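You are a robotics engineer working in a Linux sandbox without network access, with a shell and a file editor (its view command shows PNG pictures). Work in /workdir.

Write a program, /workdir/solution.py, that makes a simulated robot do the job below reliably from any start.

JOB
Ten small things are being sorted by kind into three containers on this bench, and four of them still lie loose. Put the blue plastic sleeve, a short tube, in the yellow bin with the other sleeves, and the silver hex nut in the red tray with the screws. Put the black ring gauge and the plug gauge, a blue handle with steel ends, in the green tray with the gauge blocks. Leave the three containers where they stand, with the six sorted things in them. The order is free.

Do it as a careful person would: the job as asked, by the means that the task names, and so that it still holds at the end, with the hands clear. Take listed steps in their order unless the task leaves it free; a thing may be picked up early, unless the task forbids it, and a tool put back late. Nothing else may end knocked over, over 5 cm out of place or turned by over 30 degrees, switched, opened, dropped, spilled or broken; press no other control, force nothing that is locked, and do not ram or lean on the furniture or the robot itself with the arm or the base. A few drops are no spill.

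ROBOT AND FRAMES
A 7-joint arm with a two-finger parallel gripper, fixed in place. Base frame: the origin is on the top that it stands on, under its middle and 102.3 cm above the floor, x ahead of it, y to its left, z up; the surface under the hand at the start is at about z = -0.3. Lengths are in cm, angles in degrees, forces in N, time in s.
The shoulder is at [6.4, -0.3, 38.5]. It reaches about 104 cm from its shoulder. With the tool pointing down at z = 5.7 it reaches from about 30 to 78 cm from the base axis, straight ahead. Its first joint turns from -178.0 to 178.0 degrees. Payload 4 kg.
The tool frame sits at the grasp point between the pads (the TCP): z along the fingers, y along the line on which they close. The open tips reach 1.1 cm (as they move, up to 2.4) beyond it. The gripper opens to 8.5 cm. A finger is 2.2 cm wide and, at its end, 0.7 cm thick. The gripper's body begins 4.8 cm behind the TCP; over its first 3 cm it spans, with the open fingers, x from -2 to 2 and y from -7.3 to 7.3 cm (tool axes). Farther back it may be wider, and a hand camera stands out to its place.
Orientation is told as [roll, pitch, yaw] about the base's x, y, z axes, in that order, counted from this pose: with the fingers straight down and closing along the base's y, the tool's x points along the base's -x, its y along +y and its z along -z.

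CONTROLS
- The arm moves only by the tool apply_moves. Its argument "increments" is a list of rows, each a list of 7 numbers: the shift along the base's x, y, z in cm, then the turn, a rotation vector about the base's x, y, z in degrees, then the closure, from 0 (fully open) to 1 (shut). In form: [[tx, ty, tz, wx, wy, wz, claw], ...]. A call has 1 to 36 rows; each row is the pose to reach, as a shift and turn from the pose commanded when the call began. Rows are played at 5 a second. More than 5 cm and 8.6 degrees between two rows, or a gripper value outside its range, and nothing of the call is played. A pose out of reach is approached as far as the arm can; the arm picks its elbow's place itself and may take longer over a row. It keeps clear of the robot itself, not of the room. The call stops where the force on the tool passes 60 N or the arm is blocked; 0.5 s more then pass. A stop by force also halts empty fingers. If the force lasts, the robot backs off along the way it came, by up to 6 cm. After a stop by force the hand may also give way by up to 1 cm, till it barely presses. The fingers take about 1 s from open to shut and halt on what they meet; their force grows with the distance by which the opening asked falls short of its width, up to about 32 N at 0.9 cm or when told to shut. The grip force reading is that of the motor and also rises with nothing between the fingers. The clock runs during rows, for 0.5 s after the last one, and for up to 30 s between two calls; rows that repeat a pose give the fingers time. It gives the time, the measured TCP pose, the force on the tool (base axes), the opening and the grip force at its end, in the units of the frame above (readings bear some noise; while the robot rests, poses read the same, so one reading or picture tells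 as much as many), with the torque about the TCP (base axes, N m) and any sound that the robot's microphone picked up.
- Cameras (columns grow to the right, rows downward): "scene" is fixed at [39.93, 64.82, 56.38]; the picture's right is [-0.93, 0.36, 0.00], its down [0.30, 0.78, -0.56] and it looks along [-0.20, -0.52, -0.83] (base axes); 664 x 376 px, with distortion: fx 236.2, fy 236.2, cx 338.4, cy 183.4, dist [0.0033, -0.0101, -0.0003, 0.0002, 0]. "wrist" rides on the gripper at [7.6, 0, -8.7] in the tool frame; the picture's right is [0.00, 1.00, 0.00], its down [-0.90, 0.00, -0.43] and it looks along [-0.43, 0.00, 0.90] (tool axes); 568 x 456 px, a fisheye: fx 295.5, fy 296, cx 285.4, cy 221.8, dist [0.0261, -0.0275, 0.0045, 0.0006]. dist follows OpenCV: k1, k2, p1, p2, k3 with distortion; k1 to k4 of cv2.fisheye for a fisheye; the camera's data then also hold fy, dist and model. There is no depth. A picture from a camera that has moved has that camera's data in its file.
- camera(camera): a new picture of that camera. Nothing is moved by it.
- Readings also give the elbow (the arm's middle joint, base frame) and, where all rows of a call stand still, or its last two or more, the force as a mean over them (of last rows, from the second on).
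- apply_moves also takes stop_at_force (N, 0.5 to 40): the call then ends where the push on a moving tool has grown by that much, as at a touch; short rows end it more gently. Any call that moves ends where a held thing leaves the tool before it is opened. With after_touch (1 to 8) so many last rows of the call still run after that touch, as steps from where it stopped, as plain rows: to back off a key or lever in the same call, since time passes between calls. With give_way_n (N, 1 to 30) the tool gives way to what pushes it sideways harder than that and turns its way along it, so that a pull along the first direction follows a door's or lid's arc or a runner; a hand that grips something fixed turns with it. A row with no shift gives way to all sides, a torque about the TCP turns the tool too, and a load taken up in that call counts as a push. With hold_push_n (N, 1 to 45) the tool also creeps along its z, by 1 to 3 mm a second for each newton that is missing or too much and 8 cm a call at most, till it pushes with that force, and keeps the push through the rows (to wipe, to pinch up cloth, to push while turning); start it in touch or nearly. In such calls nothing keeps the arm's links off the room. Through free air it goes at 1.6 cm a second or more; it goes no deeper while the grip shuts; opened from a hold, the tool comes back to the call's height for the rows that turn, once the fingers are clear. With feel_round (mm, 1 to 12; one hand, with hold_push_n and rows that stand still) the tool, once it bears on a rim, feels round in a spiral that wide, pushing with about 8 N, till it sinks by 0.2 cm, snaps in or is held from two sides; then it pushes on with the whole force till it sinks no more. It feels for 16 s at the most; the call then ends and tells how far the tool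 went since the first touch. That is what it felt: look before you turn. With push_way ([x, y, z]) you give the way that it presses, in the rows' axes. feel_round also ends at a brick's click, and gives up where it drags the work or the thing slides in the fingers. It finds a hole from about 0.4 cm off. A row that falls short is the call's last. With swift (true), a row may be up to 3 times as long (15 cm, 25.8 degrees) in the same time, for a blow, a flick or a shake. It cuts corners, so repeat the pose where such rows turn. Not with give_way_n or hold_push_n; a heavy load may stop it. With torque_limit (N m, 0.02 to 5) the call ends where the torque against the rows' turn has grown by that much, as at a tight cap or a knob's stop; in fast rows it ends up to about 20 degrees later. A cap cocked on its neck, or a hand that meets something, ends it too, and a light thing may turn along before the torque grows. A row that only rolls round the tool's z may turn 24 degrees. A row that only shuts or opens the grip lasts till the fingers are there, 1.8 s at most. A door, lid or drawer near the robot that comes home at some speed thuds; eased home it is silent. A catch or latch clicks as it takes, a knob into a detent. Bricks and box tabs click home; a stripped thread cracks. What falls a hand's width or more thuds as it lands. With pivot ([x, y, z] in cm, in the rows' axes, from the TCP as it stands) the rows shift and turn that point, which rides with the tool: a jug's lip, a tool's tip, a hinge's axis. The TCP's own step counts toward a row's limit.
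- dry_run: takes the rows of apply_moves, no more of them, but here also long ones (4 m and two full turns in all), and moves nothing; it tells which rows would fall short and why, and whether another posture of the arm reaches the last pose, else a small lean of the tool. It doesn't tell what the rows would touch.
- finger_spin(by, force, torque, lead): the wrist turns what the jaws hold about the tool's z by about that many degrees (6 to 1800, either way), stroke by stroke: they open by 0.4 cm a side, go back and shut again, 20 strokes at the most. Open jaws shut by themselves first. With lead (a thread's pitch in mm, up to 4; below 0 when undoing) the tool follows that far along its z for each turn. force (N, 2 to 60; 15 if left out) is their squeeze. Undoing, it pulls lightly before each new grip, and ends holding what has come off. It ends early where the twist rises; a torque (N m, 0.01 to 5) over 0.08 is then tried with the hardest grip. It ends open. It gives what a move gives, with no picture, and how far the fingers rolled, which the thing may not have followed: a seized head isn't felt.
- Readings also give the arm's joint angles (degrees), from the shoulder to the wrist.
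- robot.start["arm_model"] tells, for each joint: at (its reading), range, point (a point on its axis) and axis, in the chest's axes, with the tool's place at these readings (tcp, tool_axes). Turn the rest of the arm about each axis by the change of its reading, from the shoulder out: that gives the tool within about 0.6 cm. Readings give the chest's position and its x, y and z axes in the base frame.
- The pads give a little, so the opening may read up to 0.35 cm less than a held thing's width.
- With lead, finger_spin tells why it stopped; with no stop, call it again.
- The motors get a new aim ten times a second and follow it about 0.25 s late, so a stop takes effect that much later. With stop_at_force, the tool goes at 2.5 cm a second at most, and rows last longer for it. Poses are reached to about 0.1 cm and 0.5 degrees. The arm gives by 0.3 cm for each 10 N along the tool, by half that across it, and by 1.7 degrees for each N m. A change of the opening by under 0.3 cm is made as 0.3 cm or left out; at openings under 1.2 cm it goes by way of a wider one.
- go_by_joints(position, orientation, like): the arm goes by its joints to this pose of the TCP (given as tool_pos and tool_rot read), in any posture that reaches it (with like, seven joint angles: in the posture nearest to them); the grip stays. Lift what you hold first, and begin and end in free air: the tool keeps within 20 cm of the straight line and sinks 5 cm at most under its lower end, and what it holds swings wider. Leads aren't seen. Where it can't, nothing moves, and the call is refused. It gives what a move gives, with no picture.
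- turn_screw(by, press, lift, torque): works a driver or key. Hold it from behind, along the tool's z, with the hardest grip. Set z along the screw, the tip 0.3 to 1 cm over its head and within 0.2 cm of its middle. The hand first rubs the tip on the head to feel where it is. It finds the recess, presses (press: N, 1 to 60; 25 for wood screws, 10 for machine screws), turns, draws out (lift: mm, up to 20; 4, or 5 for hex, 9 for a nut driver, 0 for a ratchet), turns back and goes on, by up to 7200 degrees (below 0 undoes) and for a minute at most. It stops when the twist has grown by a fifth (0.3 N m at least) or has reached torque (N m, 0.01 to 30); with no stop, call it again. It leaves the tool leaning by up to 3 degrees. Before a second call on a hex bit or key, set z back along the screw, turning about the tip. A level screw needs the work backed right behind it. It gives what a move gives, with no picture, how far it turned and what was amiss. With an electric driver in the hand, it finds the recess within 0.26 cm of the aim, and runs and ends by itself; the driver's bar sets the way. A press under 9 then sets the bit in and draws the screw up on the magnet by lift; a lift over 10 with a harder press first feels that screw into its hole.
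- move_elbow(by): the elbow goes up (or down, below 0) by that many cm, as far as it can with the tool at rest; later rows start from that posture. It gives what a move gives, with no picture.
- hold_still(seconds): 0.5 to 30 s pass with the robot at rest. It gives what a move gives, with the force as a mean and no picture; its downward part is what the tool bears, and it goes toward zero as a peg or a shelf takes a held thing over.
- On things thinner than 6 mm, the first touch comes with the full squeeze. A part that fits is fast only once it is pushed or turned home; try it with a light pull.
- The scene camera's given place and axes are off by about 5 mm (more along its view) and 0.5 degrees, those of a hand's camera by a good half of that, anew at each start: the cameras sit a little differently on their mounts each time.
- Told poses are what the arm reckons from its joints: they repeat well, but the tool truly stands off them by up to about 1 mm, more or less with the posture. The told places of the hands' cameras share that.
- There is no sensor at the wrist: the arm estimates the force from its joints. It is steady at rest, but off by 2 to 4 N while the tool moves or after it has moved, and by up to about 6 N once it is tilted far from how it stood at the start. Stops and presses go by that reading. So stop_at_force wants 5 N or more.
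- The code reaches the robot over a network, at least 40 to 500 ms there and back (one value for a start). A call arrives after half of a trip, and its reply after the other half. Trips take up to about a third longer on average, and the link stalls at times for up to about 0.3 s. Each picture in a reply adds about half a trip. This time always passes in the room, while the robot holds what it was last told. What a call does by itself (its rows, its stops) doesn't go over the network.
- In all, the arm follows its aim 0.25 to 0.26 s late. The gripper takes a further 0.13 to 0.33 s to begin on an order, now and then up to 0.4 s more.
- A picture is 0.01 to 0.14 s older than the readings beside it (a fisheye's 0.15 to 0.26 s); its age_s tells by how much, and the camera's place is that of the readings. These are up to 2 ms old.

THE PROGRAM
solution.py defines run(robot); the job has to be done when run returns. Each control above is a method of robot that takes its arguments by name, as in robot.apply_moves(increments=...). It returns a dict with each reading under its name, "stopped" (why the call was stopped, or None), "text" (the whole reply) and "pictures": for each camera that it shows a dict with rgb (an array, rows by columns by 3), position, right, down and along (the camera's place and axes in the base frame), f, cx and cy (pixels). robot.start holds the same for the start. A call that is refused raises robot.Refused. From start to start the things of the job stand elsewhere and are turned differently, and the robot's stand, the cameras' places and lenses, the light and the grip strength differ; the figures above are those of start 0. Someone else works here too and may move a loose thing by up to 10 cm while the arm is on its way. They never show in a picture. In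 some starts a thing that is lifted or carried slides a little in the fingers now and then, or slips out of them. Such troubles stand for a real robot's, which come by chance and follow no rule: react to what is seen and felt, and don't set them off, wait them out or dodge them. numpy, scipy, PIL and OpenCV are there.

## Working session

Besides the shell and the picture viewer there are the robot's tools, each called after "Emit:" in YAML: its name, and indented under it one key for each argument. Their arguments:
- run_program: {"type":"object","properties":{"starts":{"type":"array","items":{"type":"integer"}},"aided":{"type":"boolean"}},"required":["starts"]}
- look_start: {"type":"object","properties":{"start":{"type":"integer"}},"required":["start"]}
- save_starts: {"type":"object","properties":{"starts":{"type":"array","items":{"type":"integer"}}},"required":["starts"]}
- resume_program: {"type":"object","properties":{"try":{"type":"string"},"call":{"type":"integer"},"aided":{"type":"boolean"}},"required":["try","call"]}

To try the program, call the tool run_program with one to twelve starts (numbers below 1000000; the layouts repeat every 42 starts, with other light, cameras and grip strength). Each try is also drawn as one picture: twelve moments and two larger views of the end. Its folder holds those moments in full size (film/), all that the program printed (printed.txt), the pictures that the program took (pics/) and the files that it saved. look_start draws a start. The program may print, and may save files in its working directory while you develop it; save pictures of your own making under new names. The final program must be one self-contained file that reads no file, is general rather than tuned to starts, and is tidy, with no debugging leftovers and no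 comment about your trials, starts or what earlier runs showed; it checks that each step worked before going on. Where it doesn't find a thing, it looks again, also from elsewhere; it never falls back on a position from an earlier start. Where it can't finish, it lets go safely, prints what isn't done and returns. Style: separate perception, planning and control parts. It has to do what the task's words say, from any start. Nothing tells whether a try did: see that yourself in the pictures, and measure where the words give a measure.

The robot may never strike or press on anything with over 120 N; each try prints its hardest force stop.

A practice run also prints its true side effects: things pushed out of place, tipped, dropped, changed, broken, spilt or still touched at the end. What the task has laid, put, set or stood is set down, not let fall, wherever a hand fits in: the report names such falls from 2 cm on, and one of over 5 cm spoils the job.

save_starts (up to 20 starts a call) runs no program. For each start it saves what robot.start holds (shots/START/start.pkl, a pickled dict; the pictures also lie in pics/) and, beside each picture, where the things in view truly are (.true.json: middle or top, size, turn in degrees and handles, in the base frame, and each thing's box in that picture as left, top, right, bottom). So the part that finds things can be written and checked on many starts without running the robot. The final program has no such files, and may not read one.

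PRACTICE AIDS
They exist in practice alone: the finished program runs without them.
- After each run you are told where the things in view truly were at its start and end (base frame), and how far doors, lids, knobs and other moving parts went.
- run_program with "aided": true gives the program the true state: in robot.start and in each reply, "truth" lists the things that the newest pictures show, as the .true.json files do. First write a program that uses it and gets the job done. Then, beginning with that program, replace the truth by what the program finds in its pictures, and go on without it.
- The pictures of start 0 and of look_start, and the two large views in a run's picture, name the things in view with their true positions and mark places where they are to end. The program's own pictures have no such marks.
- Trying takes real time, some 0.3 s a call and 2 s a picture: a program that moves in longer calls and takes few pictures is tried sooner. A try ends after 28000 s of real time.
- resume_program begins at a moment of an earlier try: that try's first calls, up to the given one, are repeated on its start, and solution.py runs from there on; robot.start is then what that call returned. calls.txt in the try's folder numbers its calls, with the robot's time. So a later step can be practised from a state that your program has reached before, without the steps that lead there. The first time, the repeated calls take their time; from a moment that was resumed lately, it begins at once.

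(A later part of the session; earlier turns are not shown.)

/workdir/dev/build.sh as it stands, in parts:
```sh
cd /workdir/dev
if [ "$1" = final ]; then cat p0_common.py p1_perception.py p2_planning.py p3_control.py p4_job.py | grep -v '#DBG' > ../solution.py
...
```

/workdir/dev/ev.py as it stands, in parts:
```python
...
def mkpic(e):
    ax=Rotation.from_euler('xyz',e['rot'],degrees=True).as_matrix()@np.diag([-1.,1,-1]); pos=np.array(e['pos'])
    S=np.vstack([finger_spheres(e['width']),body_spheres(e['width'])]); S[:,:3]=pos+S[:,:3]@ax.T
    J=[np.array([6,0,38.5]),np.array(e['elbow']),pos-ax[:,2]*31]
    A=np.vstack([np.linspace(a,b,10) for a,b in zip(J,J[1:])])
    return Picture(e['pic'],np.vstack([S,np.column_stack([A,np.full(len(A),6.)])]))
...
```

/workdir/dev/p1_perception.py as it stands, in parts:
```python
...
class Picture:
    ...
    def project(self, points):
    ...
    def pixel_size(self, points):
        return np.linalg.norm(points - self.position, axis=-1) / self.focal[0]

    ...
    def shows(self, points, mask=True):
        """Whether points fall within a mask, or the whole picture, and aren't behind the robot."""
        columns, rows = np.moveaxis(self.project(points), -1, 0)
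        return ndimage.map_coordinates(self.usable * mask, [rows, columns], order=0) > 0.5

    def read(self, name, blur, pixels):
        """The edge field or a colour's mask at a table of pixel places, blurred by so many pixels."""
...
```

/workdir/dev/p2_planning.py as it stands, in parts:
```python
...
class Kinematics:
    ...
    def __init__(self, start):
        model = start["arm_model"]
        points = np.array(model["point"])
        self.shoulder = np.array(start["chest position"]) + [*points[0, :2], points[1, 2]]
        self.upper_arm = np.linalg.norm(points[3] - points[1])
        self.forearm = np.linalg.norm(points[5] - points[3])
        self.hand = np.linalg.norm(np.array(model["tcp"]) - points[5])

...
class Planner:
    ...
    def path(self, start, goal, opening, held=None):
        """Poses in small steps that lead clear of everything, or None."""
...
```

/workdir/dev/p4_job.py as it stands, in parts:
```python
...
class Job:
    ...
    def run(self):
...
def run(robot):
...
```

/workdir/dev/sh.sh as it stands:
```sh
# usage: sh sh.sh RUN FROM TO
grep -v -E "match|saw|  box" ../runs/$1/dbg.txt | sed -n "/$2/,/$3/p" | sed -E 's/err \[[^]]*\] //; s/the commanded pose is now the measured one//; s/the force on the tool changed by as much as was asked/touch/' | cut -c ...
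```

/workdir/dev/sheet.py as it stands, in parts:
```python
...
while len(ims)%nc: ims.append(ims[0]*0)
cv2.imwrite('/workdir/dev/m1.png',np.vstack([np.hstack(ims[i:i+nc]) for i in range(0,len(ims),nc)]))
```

Emit:
run_program:
  starts: [84,86,87,96,97,61]
  aided: true

```text
start 84: the program ran to its end; ended at 518 s after 277 calls; force stops 0; side effects: sleeve was dropped, not set down; protective sleeve was let fall 7 cm into its place; ring gauge was let fall 3 cm into its place; picture: runs/012_start84/film.png
truly, at the start (base frame, cm): protective sleeve middle [15.7, 60.7, 2.3], turned -92.0 degrees; yellow parts bin top [38.4, 27.5, 0.1], turned 98.0 degrees; hex nut middle [28.9, 63.8, 0.4], turned -61.0 degrees; reject tray top [8.4, 28.7, 0.2], turned 88.0 degrees; ring gauge middle [48.3, 8.8, 0.7], turned -84.0 degrees; pass tray top [30.3, -0.2, 0.2], turned 88.0 degrees; plug gauge middle [48.1, -13.4, 0.6], turned -63.0 degrees; spray bottle trigger middle [49.5, 53.3, 22.2], turned to -0.0 degrees (shut 0.0, open 20.0); protective sleeve middle [45.4, 28.4, 2.7], turned 88.0 degrees; parts bin middle [38.4, 27.5, 3.9], turned 98.0 degrees; protective sleeve middle [31.5, 26.5, 2.7], turned 88.0 degrees; spray bottle middle [49.7, 57.0, 13.2], turned 88.0 degrees
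truly, at the end (base frame, cm): protective sleeve middle [35.9, 31.9, 2.0], turned -82.0 degrees; yellow parts bin top [38.4, 27.5, 0.1], turned 98.0 degrees; hex nut middle [9.5, 30.0, 0.9], turned 10.0 degrees; reject tray top [8.4, 28.7, 0.2], turned 88.0 degrees; ring gauge middle [39.8, 3.0, 2.3], turned -104.0 degrees; pass tray top [30.2, -0.2, 0.2], turned 88.0 degrees; plug gauge middle [32.0, 4.9, 1.1], turned 36.0 degrees; cap screw middle [12.6, 23.4, 1.2], turned 88.0 degrees; cap screw middle [4.7, 23.4, 2.4], turned 88.0 degrees; reject tray middle [8.4, 28.7, 0.9], turned 88.0 degrees; protective sleeve middle [31.3, 26.3, 2.7], turned 87.0 degrees; parts bin middle [38.4, 27.5, 3.9], turned 98.0 degrees; pass tray middle [30.2, -0.2, 0.9], turned 88.0 degrees
truly, parts that move: spray bottle trigger turns from 0 (shut) to 20 (open) degrees: -0 at the start, -0 to -0 on the way, -0 at the end
The sleeve: it no longer lies where it was seen.
The sleeve: test drop.
The hex nut: test drop.
The plug gauge: test drop.
The ring gauge: test drop.
The ring gauge: it no longer lies where it was seen.
The ring gauge: it no longer lies where it was seen.
The ring gauge: it no longer lies where it was seen.
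The ring gauge: it no longer lies where it was seen.
The ring gauge: it no longer lies where it was seen.
The ring gauge: it no longer lies where it was seen.
The ring gauge: it no longer lies where it was seen.
The ring gauge: it no longer lies where it was seen.
The ring gauge: it no longer lies where it was seen.
The ring gauge: it no longer lies where it was seen.
The ring gauge: it no longer lies where it was seen.
The ring gauge: it no longer lies where it was seen.
The ring gauge: it no longer lies where it was seen.
The ring gauge: it no longer lies where it was seen.
The ring gauge: it no longer lies where it was seen.
The ring gauge: it no longer lies where it was seen.
The ring gauge: it no longer lies where it was seen.
The ring gauge: it no longer lies where it was seen.
The ring gauge: it no longer lies where it was seen.
The ring gauge: it no longer lies where it was seen.
Not done: the ring gauge isn't in the green tray.

start 86: the program ran to its end; ended at 322 s after 184 calls; force stops 0; side effects: none; picture: runs/012_start86/film.png
truly, at the start (base frame, cm): protective sleeve middle [38.1, -14.5, 2.5], turned -97.0 degrees; yellow parts bin top [51.0, -22.6, 0.3], turned 145.0 degrees; hex nut middle [15.0, -22.0, 0.6], turned 29.0 degrees; reject tray top [29.6, -43.7, 0.4], turned 135.0 degrees; ring gauge middle [68.4, -25.4, 0.9], turned -50.0 degrees; pass tray top [65.7, -47.4, 0.4], turned 135.0 degrees; plug gauge middle [82.7, -42.9, 0.8], turned -173.0 degrees; spray bottle trigger middle [39.5, 3.2, 22.4], turned to -0.0 degrees (shut 0.0, open 20.0); protective sleeve middle [55.0, -16.9, 2.9], turned 135.0 degrees; parts bin middle [51.0, -22.6, 4.1], turned 145.0 degrees; protective sleeve middle [46.9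, -28.3, 2.9], turned 135.0 degrees; spray bottle middle [36.9, 5.8, 13.4], turned 135.0 degrees
truly, at the end (base frame, cm): protective sleeve middle [51.1, -22.6, 2.9], turned 165.0 degrees; yellow parts bin top [51.0, -22.6, 0.3], turned 145.0 degrees; hex nut middle [28.8, -43.0, 1.1], turned 82.0 degrees; reject tray top [29.6, -43.7, 0.4], turned 135.0 degrees; ring gauge middle [67.7, -47.0, 1.4], turned -43.0 degrees; pass tray top [65.7, -47.4, 0.4], turned 135.0 degrees; plug gauge middle [62.4, -43.6, 1.3], turned 80.0 degrees; reject tray middle [29.6, -43.7, 1.1], turned 135.0 degrees; cap screw middle [31.0, -50.1, 2.6], turned 135.0 degrees; cap screw middle [36.3, -44.2, 1.4], turned 135.0 degrees; protective sleeve middle [46.9, -28.3, 2.9], turned 135.0 degrees; parts bin middle [51.0, -22.6, 4.1], turned 145.0 degrees; spray bottle trigger middle [39.5, 3.2, 22.4], turned to -0.0 degrees (shut 0.0, open 20.0)
truly, parts that move: spray bottle trigger turns from 0 (shut) to 20 (open) degrees: -0 at the start, -0 to -0 on the way, -0 at the end
The sleeve: test drop.
The hex nut: the fingers shut to 1.6 cm, not to its width.
The hex nut: test drop.
The plug gauge: test drop.
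The ring gauge: the move was stopped: stopped in row 12: the held thing left the tool; the commanded pose is now the measured one.
The ring gauge: it didn't come up with the hand.

start 87: the program ran to its end; ended at 783 s after 400 calls; force stops 0; side effects: hex nut was let fall 3 cm into its place; ring gauge was let fall 2 cm into its place; picture: runs/012_start87/film.png
truly, at the start (base frame, cm): protective sleeve middle [42.0, 40.1, 2.0], turned 153.0 degrees; yellow parts bin top [53.1, 10.9, -0.3], turned 60.0 degrees; hex nut middle [34.8, 49.5, 0.1], turned -38.0 degrees; reject tray top [30.0, 30.0, -0.2], turned 50.0 degrees; ring gauge middle [52.0, -11.3, 0.3], turned 137.0 degrees; pass tray top [29.8, -6.2, -0.2], turned 50.0 degrees; plug gauge middle [41.8, -26.0, 0.3], turned 53.0 degrees; gauge block middle [27.0, -14.3, 0.3], turned 50.0 degrees; pass tray middle [29.8, -6.2, 0.5], turned 50.0 degrees; protective sleeve middle [59.2, 7.4, 2.4], turned 50.0 degrees; gauge block middle [22.4, -10.4, 0.3], turned 50.0 degrees; parts bin middle [53.1, 10.9, 3.6], turned 60.0 degrees; protective sleeve middle [47.0, 14.4, 2.4], turned 50.0 degrees
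truly, at the end (base frame, cm): protective sleeve middle [52.9, 11.1, 2.4], turned -24.0 degrees; yellow parts bin top [53.1, 10.9, -0.3], turned 60.0 degrees; hex nut middle [31.8, 38.1, 1.4], turned -39.0 degrees; reject tray top [30.0, 30.0, -0.2], turned 50.0 degrees; ring gauge middle [36.4, -12.8, 1.9], turned 74.0 degrees; pass tray top [29.8, -6.2, -0.2], turned 50.0 degrees; plug gauge middle [33.6, -2.4, 0.8], turned -1.0 degrees; cap screw middle [23.8, 28.0, 2.0], turned 50.0 degrees; cap screw middle [30.1, 23.3, 0.8], turned 50.0 degrees; reject tray middle [30.0, 30.0, 0.5], turned 50.0 degrees; protective sleeve middle [47.0, 14.4, 2.4], turned 50.0 degrees; parts bin middle [53.1, 10.9, 3.6], turned 60.0 degrees
truly, parts that move: spray bottle trigger turns from 0 (shut) to 20 (open) degrees: -0 at the start, -0 to -0 on the way, -0 at the end
The sleeve: test drop.
The hex nut: test drop.
The hex nut: there is no clear way for the hand.
The hex nut: it wasn't found.
The plug gauge: the move was stopped: stopped in row 1: the held thing left the tool; the commanded pose is now the measured one.
The ring gauge: test drop.
The ring gauge: it no longer lies where it was seen.
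The ring gauge: it no longer lies where it was seen.
The ring gauge: it no longer lies where it was seen.
The ring gauge: it no longer lies where it was seen.
The ring gauge: it no longer lies where it was seen.
The ring gauge: it no longer lies where it was seen.
The hex nut: there is no clear way for the hand.
The hex nut: there is no clear way for the hand.
The hex nut: there is no clear way for the hand.
The hex nut: there is no clear way for the hand.
The hex nut: there is no clear way for the hand.
The hex nut: there is no clear way for the hand.
The hex nut: there is no clear way for the hand.
The ring gauge: it no longer lies where it was seen.
The ring gauge: it no longer lies where it was seen.
The ring gauge: it no longer lies where it was seen.
The ring gauge: it no longer lies where it was seen.
The ring gauge: it no longer lies where it was seen.
The ring gauge: it no longer lies where it was seen.
The ring gauge: it no longer lies where it was seen.
The hex nut: there is no clear way for the hand.
The hex nut: there is no clear way for the hand.
The hex nut: there is no clear way for the hand.
The hex nut: there is no clear way for the hand.
The hex nut: there is no clear way for the hand.
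The hex nut: there is no clear way for the hand.
The hex nut: there is no clear way for the hand.
The ring gauge: it no longer lies where it was seen.
The ring gauge: it no longer lies where it was seen.
The ring gauge: it no longer lies where it was seen.
The ring gauge: it no longer lies where it was seen.
The ring gauge: it no longer lies where it was seen.
The ring gauge: it no longer lies where it was seen.
The ring gauge: it no longer lies where it was seen.
Not done: the hex nut isn't in the red tray.
Not done: the ring gauge isn't in the green tray.

start 96: the program ran to its end; ended at 1398 s after 594 calls; force stops 0; side effects: none; picture: runs/012_start96/film.png
truly, at the start (base frame, cm): protective sleeve middle [56.4, 13.6, 2.2], turned 81.0 degrees; yellow parts bin top [48.5, -4.1, 0.0], turned 49.0 degrees; hex nut middle [63.2, 34.6, 0.3], turned -170.0 degrees; reject tray top [29.5, 19.1, 0.1], turned 39.0 degrees; ring gauge middle [44.9, -21.7, 0.6], turned -116.0 degrees; pass tray top [22.4, -16.4, 0.1], turned 39.0 degrees; plug gauge middle [10.3, -29.4, 0.5], turned 152.0 degrees; protective sleeve middle [53.9, -8.7, 2.6], turned 39.0 degrees; parts bin middle [48.5, -4.1, 3.8], turned 49.0 degrees; protective sleeve middle [43.2, 0.4, 2.6], turned 39.0 degrees; pass tray middle [22.4, -16.4, 0.8], turned 39.0 degrees; gauge block middle [18.2, -23.8, 0.5], turned 39.0 degrees
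truly, at the end (base frame, cm): protective sleeve middle [47.2, -5.7, 1.9], turned -172.0 degrees; yellow parts bin top [48.5, -4.1, 0.0], turned 49.0 degrees; hex nut middle [37.0, 22.2, 1.6], turned -51.0 degrees; reject tray top [29.5, 19.1, 0.1], turned 39.0 degrees; ring gauge middle [27.0, -12.6, 1.1], turned 71.0 degrees; pass tray top [22.5, -16.5, 0.1], turned 39.0 degrees; plug gauge middle [16.0, -23.4, 1.7], turned 144.0 degrees; cap screw middle [23.1, 18.3, 2.3], turned 39.0 degrees; cap screw middle [28.4, 12.5, 1.0], turned 39.0 degrees; reject tray middle [29.5, 19.1, 0.8], turned 39.0 degrees; protective sleeve middle [43.2, 0.4, 2.6], turned 39.0 degrees; parts bin middle [48.5, -4.1, 3.8], turned 49.0 degrees
truly, parts that move: spray bottle trigger turns from 0 (shut) to 20 (open) degrees: -0 at the start, -0 to -0 on the way, -0 at the end
The sleeve: test drop.
The hex nut: it didn't come up with the hand.
The hex nut: test drop.
The hex nut: it wasn't found.
The plug gauge: test drop.
The plug gauge: it no longer lies where it was seen.
The plug gauge: it no longer lies where it was seen.
The plug gauge: it no longer lies where it was seen.
The plug gauge: it no longer lies where it was seen.
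The plug gauge: it no longer lies where it was seen.
The plug gauge: it no longer lies where it was seen.
The ring gauge: test drop.
The hex nut: there is no clear way for the hand.
The hex nut: there is no clear way for the hand.
The hex nut: there is no clear way for the hand.
The hex nut: there is no clear way for the hand.
The hex nut: there is no clear way for the hand.
The hex nut: there is no clear way for the hand.
The hex nut: there is no clear way for the hand.
The plug gauge: the fingers shut to 1.6 cm, not to its width.
The plug gauge: it no longer lies where it was seen.
The plug gauge: it no longer lies where it was seen.
The plug gauge: it no longer lies where it was seen.
The plug gauge: it no longer lies where it was seen.
The plug gauge: the fingers shut to 1.5 cm, not to its width.
The plug gauge: it no longer lies where it was seen.
The hex nut: there is no clear way for the hand.
The hex nut: there is no clear way for the hand.
The hex nut: there is no clear way for the hand.
The hex nut: there is no clear way for the hand.
The hex nut: it wasn't found.
The plug gauge: it no longer lies where it was seen.
The plug gauge: the fingers shut to 1.5 cm, not to its width.
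The plug gauge: it no longer lies where it was seen.
The plug gauge: it no longer lies where it was seen.
The plug gauge: it no longer lies where it was seen.
The plug gauge: it no longer lies where it was seen.
The plug gauge: the fingers shut to 1.5 cm, not to its width.
Not done: the hex nut isn't in the red tray.
Not done: the plug gauge isn't in the green tray.

start 97: the program ran to its end; ended at 249 s after 141 calls; force stops 0; side effects: sleeve was dropped, not set down; protective sleeve was let fall 9 cm into its place; picture: runs/012_start97/film.png
truly, at the start (base frame, cm): protective sleeve middle [40.6, -1.0, 2.0], turned -31.0 degrees; yellow parts bin top [50.1, -14.4, -0.2], turned 147.0 degrees; hex nut middle [34.3, -10.8, 0.1], turned -139.0 degrees; reject tray top [29.8, -36.5, -0.1], turned 137.0 degrees; ring gauge middle [72.9, -15.6, 0.4], turned 161.0 degrees; pass tray top [66.0, -38.6, -0.1], turned 137.0 degrees; plug gauge middle [75.8, -29.7, 0.3], turned 138.0 degrees; cap screw middle [31.4, -42.8, 2.1], turned 137.0 degrees; reject tray middle [29.8, -36.5, 0.6], turned 137.0 degrees; cap screw middle [36.5, -36.7, 0.9], turned 137.0 degrees; protective sleeve middle [46.3, -20.3, 2.4], turned 137.0 degrees
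truly, at the end (base frame, cm): protective sleeve middle [49.2, -11.7, 1.7], turned -125.0 degrees; yellow parts bin top [50.1, -14.4, -0.2], turned 147.0 degrees; hex nut middle [28.9, -34.5, 0.6], turned 128.0 degrees; reject tray top [29.8, -36.5, -0.1], turned 137.0 degrees; ring gauge middle [65.2, -40.2, 0.9], turned 96.0 degrees; pass tray top [66.0, -38.6, -0.1], turned 137.0 degrees; plug gauge middle [65.1, -34.0, 0.8], turned 167.0 degrees; cap screw middle [31.4, -42.8, 2.1], turned 137.0 degrees; reject tray middle [29.8, -36.5, 0.6], turned 137.0 degrees; cap screw middle [36.5, -36.7, 0.9], turned 137.0 degrees; protective sleeve middle [46.3, -20.3, 2.4], turned 137.0 degrees; parts bin middle [50.1, -14.4, 3.6], turned 147.0 degrees
truly, parts that move: spray bottle trigger turns from 0 (shut) to 20 (open) degrees: -0 at the start, -0 to -0 on the way, -0 at the end
The sleeve: it no longer lies where it was seen.
The sleeve: test drop.
The hex nut: test drop.
The plug gauge: test drop.
The ring gauge: test drop.

start 61: the program ran to its end; ended at 368 s after 197 calls; force stops 0; side effects: none; picture: runs/012_start61/film.png
truly, at the start (base frame, cm): protective sleeve middle [7.5, 26.9, 2.1], turned 143.0 degrees; yellow parts bin top [24.7, 61.1, -0.1], turned -126.0 degrees; hex nut middle [4.6, 40.2, 0.2], turned -60.0 degrees; reject tray top [45.6, 39.6, 0.0], turned -136.0 degrees; ring gauge middle [33.9, 80.8, 0.5], turned 159.0 degrees; pass tray top [49.7, 75.6, 0.0], turned -136.0 degrees; plug gauge middle [39.2, 90.6, 0.4], turned -51.0 degrees; spray bottle trigger middle [-1.2, 50.0, 22.0], turned to -0.0 degrees (shut 0.0, open 20.0); parts bin middle [24.7, 61.1, 3.7], turned -126.0 degrees;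 protective sleeve middle [30.4, 57.0, 2.5], turned -136.0 degrees; protective sleeve middle [19.1, 65.3, 2.5], turned -136.0 degrees; spray bottle middle [-3.8, 47.5, 13.0], turned -136.0 degrees; cap screw middle [46.2, 46.3, 0.9], turned -136.0 degrees; reject tray middle [45.6, 39.6, 0.7], turned -136.0 degrees; cap screw middle [52.0, 40.9, 2.2], turned -136.0 degrees
truly, at the end (base frame, cm): protective sleeve middle [24.5, 61.1, 1.8], turned -72.0 degrees; yellow parts bin top [24.7, 61.2, -0.1], turned -126.0 degrees; hex nut middle [41.5, 36.2, 0.7], turned -126.0 degrees; reject tray top [45.6, 39.6, 0.0], turned -136.0 degrees; ring gauge middle [49.3, 71.5, 1.0], turned -142.0 degrees; pass tray top [49.7, 75.6, 0.0], turned -136.0 degrees; plug gauge middle [44.9, 77.2, 0.9], turned -114.0 degrees; reject tray middle [45.6, 39.6, 0.7], turned -136.0 degrees; cap screw middle [52.0, 40.9, 2.2], turned -136.0 degrees; cap screw middle [46.2, 46.3, 0.9], turned -136.0 degrees; protective sleeve middle [30.4, 57.1, 2.5], turned -136.0 degrees; parts bin middle [24.7, 61.2, 3.7], turned -126.0 degrees
truly, parts that move: spray bottle trigger turns from 0 (shut) to 20 (open) degrees: -0 at the start, -0 to -0 on the way, -0 at the end
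The sleeve: test drop.
The hex nut: a move was refused: row 1 steps farther than a row can; nothing moved.
The hex nut: the move was stopped: stopped in row 4: the held thing left the tool; the commanded pose is now the measured one.
The plug gauge: the fingers shut to 0.8 cm, not to its width.
The plug gauge: it didn't come up with the hand.
The plug gauge: test drop.
The ring gauge: it didn't come up with the hand.
The ring gauge: test drop.
```

```bash
cd /workdir/dev; python - <<'E'
import glob,re
for f in sorted(glob.glob('../runs/0[01]*/dbg.txt')):
    if '012' in f: continue
    last={}
    for l in open(f):
        m=re.match(r'(PLAN|FAILED) (sleeve|hex nut|plug gauge|ring gauge)',l)
        if m: last[m.group(2)]=l
    for n,l in last.items():
        if l.startswith('FAILED'): print(f[8:19],l[:110].strip())
E
sh sh.sh 012_start61 "LOOK hex" "refused" | head -12; grep -h -B3 "no clear way" ../runs/012_start87/dbg.txt | grep -v "box\|saw" | head -6 | cut -c1-150
python - <<'E'
import sys; sys.path.insert(0,'/workdir/dev')
exec(open('/workdir/dev/ev.py').read())
ims=[]
for r,n in (('012_start84','ring gauge'),('012_start87','hex nut'),('012_start87','ring gauge'),('012_start96','hex nut'),('012_start96','plug gauge')):
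    c=0; row=[]
    for e in ds.run(r):
        t=e['parts'].get(n)
        if e['cam']=='wrist' and t and t['centre'][2]-e['z']>1.8 and np.linalg.norm(np.array(t['centre'])-e['pic']['position'])<27:
            p=mkpic(e); q=p.project(np.array(t['centre']))
            if not p.shows(np.array([t['centre']]))[0]: continue
            w=int(9/p.pixel_size(np.array(t['centre']))*(1.7 if 'plug' in n else 1))
            im=cv2.resize(cv2.getRectSubPix(e['pic']['rgb'],(w,w),(float(q[0]),float(q[1]))),(220,220)); cv2.putText(im,'%s t%s z%.1f'%(r[9:],t['tilt'],t['centre'][2]-e['z']),(3,16),0,.55,(255,255,0),2); row.append(im)
            if len(row)==3: break
    ims.append(np.vstack(row+[row[0]*0]*(3-len(row))))
cv2.imwrite('/workdir/dev/m1.png',np.hstack(ims)[...,::-1])
E
```

```text
008_start49 FAILED plug gauge the move was stopped: stopped in row 12: the held thing left the tool; the commanded pose is
009_start43 FAILED hex nut the move was stopped: stopped in row 14: the held thing left the tool; the commanded pose is no
011_start63 FAILED plug gauge the move was stopped: stopped in row 6: the held thing left the tool; the commanded pose is
011_start70 FAILED plug gauge the hand can't get at it
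LOOK hex nut [ 4.4 40.2 -0.6] True 0.86
   mv t=129.2 n=9 [9.01, 34.1, 12.93] F [0.4, -1.2, 0.1] w 8.51/8.50 ff 0 [39, 43, -36, 140, -7, -9, 64]  
   elbow [16.5 22.6 72.4] [28.5, 17.29, 69.51] [21.02, 20.59, 71.99] 132.7 [55.3, 37.5, -12.6, 140.8, 58.5, -17.1, -1.8] [9.04, 34.09, 12.84]
   PIC 15 wrist
ERR hex nut [-0.15 -0.02 -0.03] 0 False 0 perch 0.0
PLAN hex nut [10.0, 15.0, 0.0, 0.0, 0.0, 5.4, 0.3]  place 0.04 [43.8 38.4 -0.1]
   mv t=135.4 n=2 [9.05, 34.1, 12.84] F [-0.7, -0.6, 0.9] w 5.43/5.45 ff 0 [55, 38, -13, 141, 58, -17, -2]  
   mv t=137.1 n=5 [8.07, 35.49, 11.54] F [-1.3, -2.2, 1.2] w 5.43/5.45 ff 0 [48, 43, -29, 134, 51, -1, -24]  
   elbow [15.2 24.4 71.6] [25.29, 20.7, 69.7] [20.52, 22.39, 71.11] 139.4 [58.3, 39.5, -14.6, 134.5, 84.9, -10.7, -58.3] [8.08, 35.45, 11.54]
   mv t=141.4 n=6 [7.1, 37.07, 10.06] F [-1.9, 0.8, 0.1] w 5.43/5.45 ff 0 [79, 41, 7, 128, 108, -24, -116]  
   mv t=143.2 n=6 [6.08, 38.77, 8.69] F [-0.4, -1.2, -0.3] w 5.43/5.45 ff 0 [92, 45, 20, 120, 117, -34, -159]  
   mv t=144.8 n=6 [5.37, 39.71, 7.78] F [1.2, -3.2, 1.4] w 5.43/5.45 ff 0 [109, 55, 44, 116, 109, -53, -176]  ["out of reach, approached as far as the arm can: row 4 (row
SEARCH hex nut [-12.   18.    0.3]
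FAILED hex nut there is no clear way for the hand
--
SEARCH hex nut [42.  60.   0.3]
FAILED hex nut there is no clear way for the hand
--
```

View /workdir/dev/m1.png

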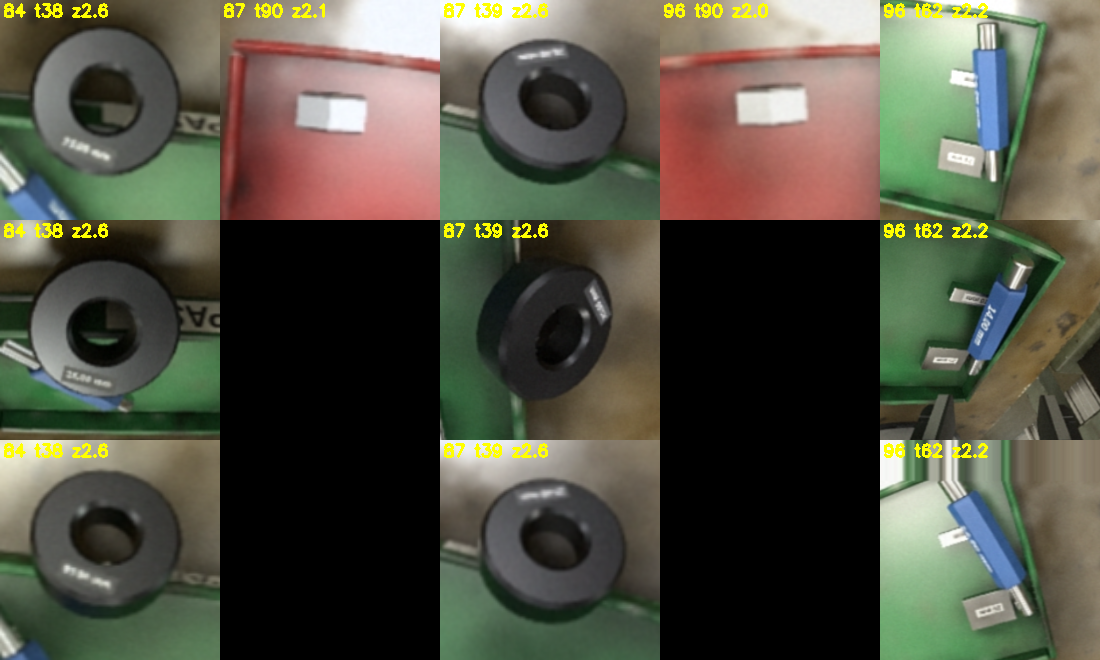

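```bash
cd /workdir/dev && wc -l p*.py dbg.py && cat build.sh && cat p0_common.py
```

```text
  252 p0_common.py
  557 p1_perception.py
  557 p2_planning.py
  171 p3_control.py
  261 p4_job.py
   41 dbg.py
 1839 total
cd /workdir/dev
if [ "$1" = final ]; then cat p0_common.py p1_perception.py p2_planning.py p3_control.py p4_job.py | grep -v '#DBG' > ../solution.py
else cat p0_common.py dbg.py p1_perception.py p2_planning.py p3_control.py p4_job.py > ../solution.py; fi
python -m pyflakes ../solution.py 2>/dev/null; python -c "import ast;ast.parse(open('/workdir/solution.py').read())"; wc -l ../solution.py
"""Sorts four loose parts into the containers that hold their kind.

Lengths are in cm and angles in radians, in the robot's base frame, unless a
name says otherwise. The file's parts are geometry, the models of the robot and
of the things, perception, planning, control and the job itself.
"""
import contextlib
import functools
import heapq
import itertools
from collections import namedtuple
from dataclasses import dataclass, field, replace

import cv2
import numpy as np
from scipy import ndimage
from scipy.spatial import ConvexHull
from scipy.spatial.transform import Rotation

# =============================================================================
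# Geometry
# =============================================================================

DEG = np.pi / 180
UP = np.array([0.0, 0.0, 1.0])

Pose = namedtuple("Pose", "position axes")
# An upright block with rounded corners; all obstacles are made of these.
Solid = namedtuple("Solid", "x y yaw half_x half_y rounding bottom top")


def turn(axis, angle):
    """Rotation matrices about the axis "x", "y" or "z", for one angle or many."""
    unit = np.eye(3)["xyz".index(axis)]
    return Rotation.from_rotvec(np.multiply.outer(angle, unit)).as_matrix()


def wrap(angle, period=2 * np.pi):
    return (angle + period / 2) % period - period / 2


def combinations(*values):
    """All combinations of the given values, as one flat array for each."""
    return [column.ravel() for column in np.meshgrid(*values, indexing="ij")]


def place_points(points, positions, axes):
    """Tool-frame points at many poses: poses by points by 3."""
    return positions[:, None] + points[:, :3] @ axes.transpose(0, 2, 1)


def distances_to_each(solids, points):
    """Yields the points' distances to each solid in turn; below 0 within it."""
    x, y, z = (np.ascontiguousarray(points[..., k], np.float32) for k in range(3))
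    for solid in solids:
        solid = Solid(*map(float, solid))
        cos, sin = float(np.cos(solid.yaw)), float(np.sin(solid.yaw))
        dx, dy = x - solid.x, y - solid.y
        along = np.abs(cos * dx + sin * dy) - (solid.half_x - solid.rounding)
        across = np.abs(cos * dy - sin * dx) - (solid.half_y - solid.rounding)
        level = corner_distance(along, across) - solid.rounding
        yield corner_distance(level, np.maximum(z - solid.top, solid.bottom - z))


def distance_to_solids(solids, points):
    return functools.reduce(np.minimum, distances_to_each(solids, points), np.full(points.shape[:-1], 99, np.float32))


def corner_distance(a, b):
    """The signed distance to a square corner, from those to its two faces."""
    return np.sqrt(np.maximum(a, 0) ** 2 + np.maximum(b, 0) ** 2) + np.minimum(np.maximum(a, b), 0)


# =============================================================================
# The robot's shape
# =============================================================================

FULL_OPENING = 8.5
PAD_HALF_WIDTH, PAD_THICKNESS, PAD_LENGTH = 1.1, 0.7, 3.7
# The robot's own stand: its plate, its foot, the arm's column and the post.
STAND = [Solid(1.0, 4.2, 0, 10.7, 17.5, 0, 6.5, 10.2), Solid(0, 0, 0, 11.0, 11.0, 11.0, -2.0, 7.0),
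         Solid(6.0, 0, 0, 5.0, 5.0, 5.0, 10.0, 30.0), Solid(6.0, 0, 0, 7.0, 7.0, 7.0, 28.0, 44.0),
         Solid(-6.5, 17.0, 0, 4.0, 4.0, 4.0, 10.0, 120.0)]


def tip_reach(opening):
    """How far the finger tips reach beyond the TCP; they swing forward as they shut."""
    return np.sqrt(5.75 ** 2 - (opening / 2 - 0.55) ** 2) - 3.3


def tip_drop(axes, opening):
    """How far the lowest corner of the finger tips lies below the TCP."""
    slope = axes[..., 2, :]
    return (np.abs(slope[..., 0]) * PAD_HALF_WIDTH - slope[..., 2] * tip_reach(opening)
            + np.abs(slope[..., 1]) * (opening / 2 + PAD_THICKNESS))


def finger_spheres(opening):
    """The ends of the fingers, as rows of x, y, z and radius in the tool frame."""
    side, tip = opening / 2, tip_reach(opening)
    one = [(x, side + 0.35, tip - back, 0.38) for x in (-0.8, 0, 0.8) for back in (0.3, 1.0)]
    one += [(x, side + 0.65, tip - back, 0.7) for x in (-0.5, 0.5) for back in (1.7, 2.7)]
    return np.vstack([one, np.multiply(one, [1, -1, 1, 1])])


def body_spheres(opening):
    """The rest of the hand: linkage, palm, wrist and cameras."""
    side, tip = opening / 2, tip_reach(opening)
    knuckle = np.array([side + 2.2, tip - 4.9])
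    crank = np.array([5.2 + 0.1 * opening, -6.9 - 0.27 * opening])
    one = [(0, side + 1.3, tip - 3.4, 1.2), (0, 2.0, -8.7, 2.8), (6.0, 3.0, -15.3, 2.2)]
    one += [(0, *(knuckle + share * (crank - knuckle)), 1.5) for share in (0, 0.33, 0.67, 1)]
    one += [(x, side + 0.9, tip - 4.7, 1.0) for x in (-1.2, 1.2)]
    one += [(x, side / 2 + 1.1, tip / 2 - 6.4, 1.1) for x in (-1.1, 1.1)]
    middle = [(8.3, 0, -10.2, 2.5), (6.0, 0, -15.3, 2.2)]
    middle += [(0, 0, z, 4.2) for z in np.arange(-11.5, -26, -2.5)]
    return np.vstack([one, np.multiply(one, [1, -1, 1, 1]), middle])


def hand_spheres(opening):
    return np.vstack([body_spheres(opening), finger_spheres(opening)])


# =============================================================================
# The things of the job
# =============================================================================

# "bevel" is the length and the height of what is cut off the top at a container's front end.
ContainerKind = namedtuple("ContainerKind", "colour length width height wall floor bevel contents_height")
CONTAINERS = {
    "yellow bin": ContainerKind("yellow", 23.0, 14.0, 8.5, 0.5, 0.4, (5.2, 3.9), 5.4),
    "red tray": ContainerKind("red", 20.0, 16.0, 2.4, 0.6, 0.5, (0.0, 0.0), 4.5),
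    "green tray": ContainerKind("green", 24.0, 16.0, 2.4, 0.6, 0.5, (0.0, 0.0), 1.5),
}

# Each part is a prism: "length" runs along its axis, and "sides" is 0 where it is round.
PartKind = namedtuple("PartKind", "home colour diameter length bore sides")
PARTS = {
    "sleeve": PartKind("yellow bin", "blue", 3.8, 5.3, 3.0, 0),
    "hex nut": PartKind("red tray", "grey", 3.05, 1.5, 1.7, 6),
    "plug gauge": PartKind("green tray", "blue", 2.2, 12.4, 0.0, 6),
    "ring gauge": PartKind("green tray", "grey", 5.9, 2.0, 2.6, 0),
}
PLUG_HANDLE_LENGTH = 7.0
PLUG_END_DIAMETER = 1.4

# The spray bottle on the bench: the room it takes, and its yellow body as heights and half widths.
BOTTLE = Solid(0, 0, 0, 6.1, 3.2, 2.5, -1.0, 27.5)
BOTTLE_BODY = [(0.3, 5.2, 2.8), (11.5, 5.2, 2.7), (19.0, 1.5, 1.4)]


@dataclass
class Container:
    name: str
    foot: np.ndarray  # the middle of its underside
    yaw: float        # the heading of its length
    load: list = field(default_factory=list)  # solids for what is in it, in its own frame

    @property
    def kind(self):
        return CONTAINERS[self.name]

    @property
    def floor_z(self):
        return self.foot[2] + self.kind.floor

    @property
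    def contents(self):
        solids = []
        for solid in self.load:
            x, y, bottom = self.to_base([solid.x, solid.y, solid.bottom])
            solids.append(solid._replace(x=x, y=y, yaw=self.yaw + solid.yaw, bottom=bottom, top=self.foot[2] + solid.top))
        return solids

    def to_base(self, local):
        return self.foot + np.asarray(local, float) @ turn("z", self.yaw).T

    def depth_inside(self, points):
        """How far points lie within the walls, seen from above (below 0: not within)."""
        local = np.abs((points - self.foot) @ turn("z", self.yaw))
        kind = self.kind
        return np.minimum(kind.length / 2 - local[..., 0], kind.width / 2 - local[..., 1]) - kind.wall

    def note_taken(self, point):
        x, y, z = (point - self.foot) @ turn("z", self.yaw)
        self.load.append(Solid(x, y, 0, 1.0, 1.0, 1.0, z, z + self.kind.contents_height))

    def block(self):
        x, y, z = self.foot
        return Solid(x, y, self.yaw, self.kind.length / 2, self.kind.width / 2, 0, z, z + self.kind.height)

    def walls(self):
        kind = self.kind
        a, b, t = kind.length / 2, kind.width / 2, kind.wall / 2
        walls = [(a - t, 0, t, b), (t - a, 0, t, b), (0, b - t, a, t), (0, t - b, a, t)]
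        return [Solid(*self.to_base([x, y, 0])[:2], self.yaw, half_x, half_y, 0,
                      self.foot[2], self.foot[2] + kind.height) for x, y, half_x, half_y in walls]

    def solids(self):
        return self.walls() + self.contents


@dataclass
class Part:
    name: str
    foot: np.ndarray  # the point under its middle on what it rests on
    yaw: float        # lying: the heading of its axis; upright: that of a corner
    lying: bool       # whether its axis is level
    perch: float = 0  # how far a tray's rim, on which it leans, holds its foot up

    @property
    def kind(self):
        return PARTS[self.name]

    @property
    def height(self):
        if not self.lying:
            return self.kind.length
        return self.kind.diameter * (np.cos(30 * DEG) if self.name == "plug gauge" else 1)

    @property
    def radius(self):
        return self.kind.diameter / 2

    @property
    def middle(self):
        return self.foot + UP * self.height / 2

    def solids(self):
        x, y, z = self.foot
        radius, half, top = self.radius, self.kind.length / 2, z + self.height
        if not self.lying:
            return [Solid(x, y, 0, radius, radius, radius, z, top)]
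        if self.name != "plug gauge":
            return [Solid(x, y, self.yaw, half, radius, 0, z, top)]
        end = PLUG_END_DIAMETER / 2
        return [Solid(x, y, self.yaw, PLUG_HANDLE_LENGTH / 2, radius, 0, z, top),
                Solid(x, y, self.yaw, half, end, 0, z, self.middle[2] + end)]

    def spheres(self):
        """Spheres that fill the part, as rows of x, y, z and radius."""
        radius = min(self.radius, self.height / 2 + 0.15)
        if self.lying:
            half = max(self.kind.length / 2 - radius / 2, 0)
            offsets = np.outer(np.linspace(-half, half, 9), turn("z", self.yaw)[:, 0])
        elif self.height > 2 * self.radius:
            offsets = np.outer([-1, 0, 1], UP * (self.height / 2 - 0.8 * radius))
        else:
            offsets = turn("z", np.arange(12) * 30 * DEG)[:, :, 0] * (self.radius - 0.85 * radius)
        return np.column_stack([self.middle + offsets, np.full(len(offsets), radius)])
```

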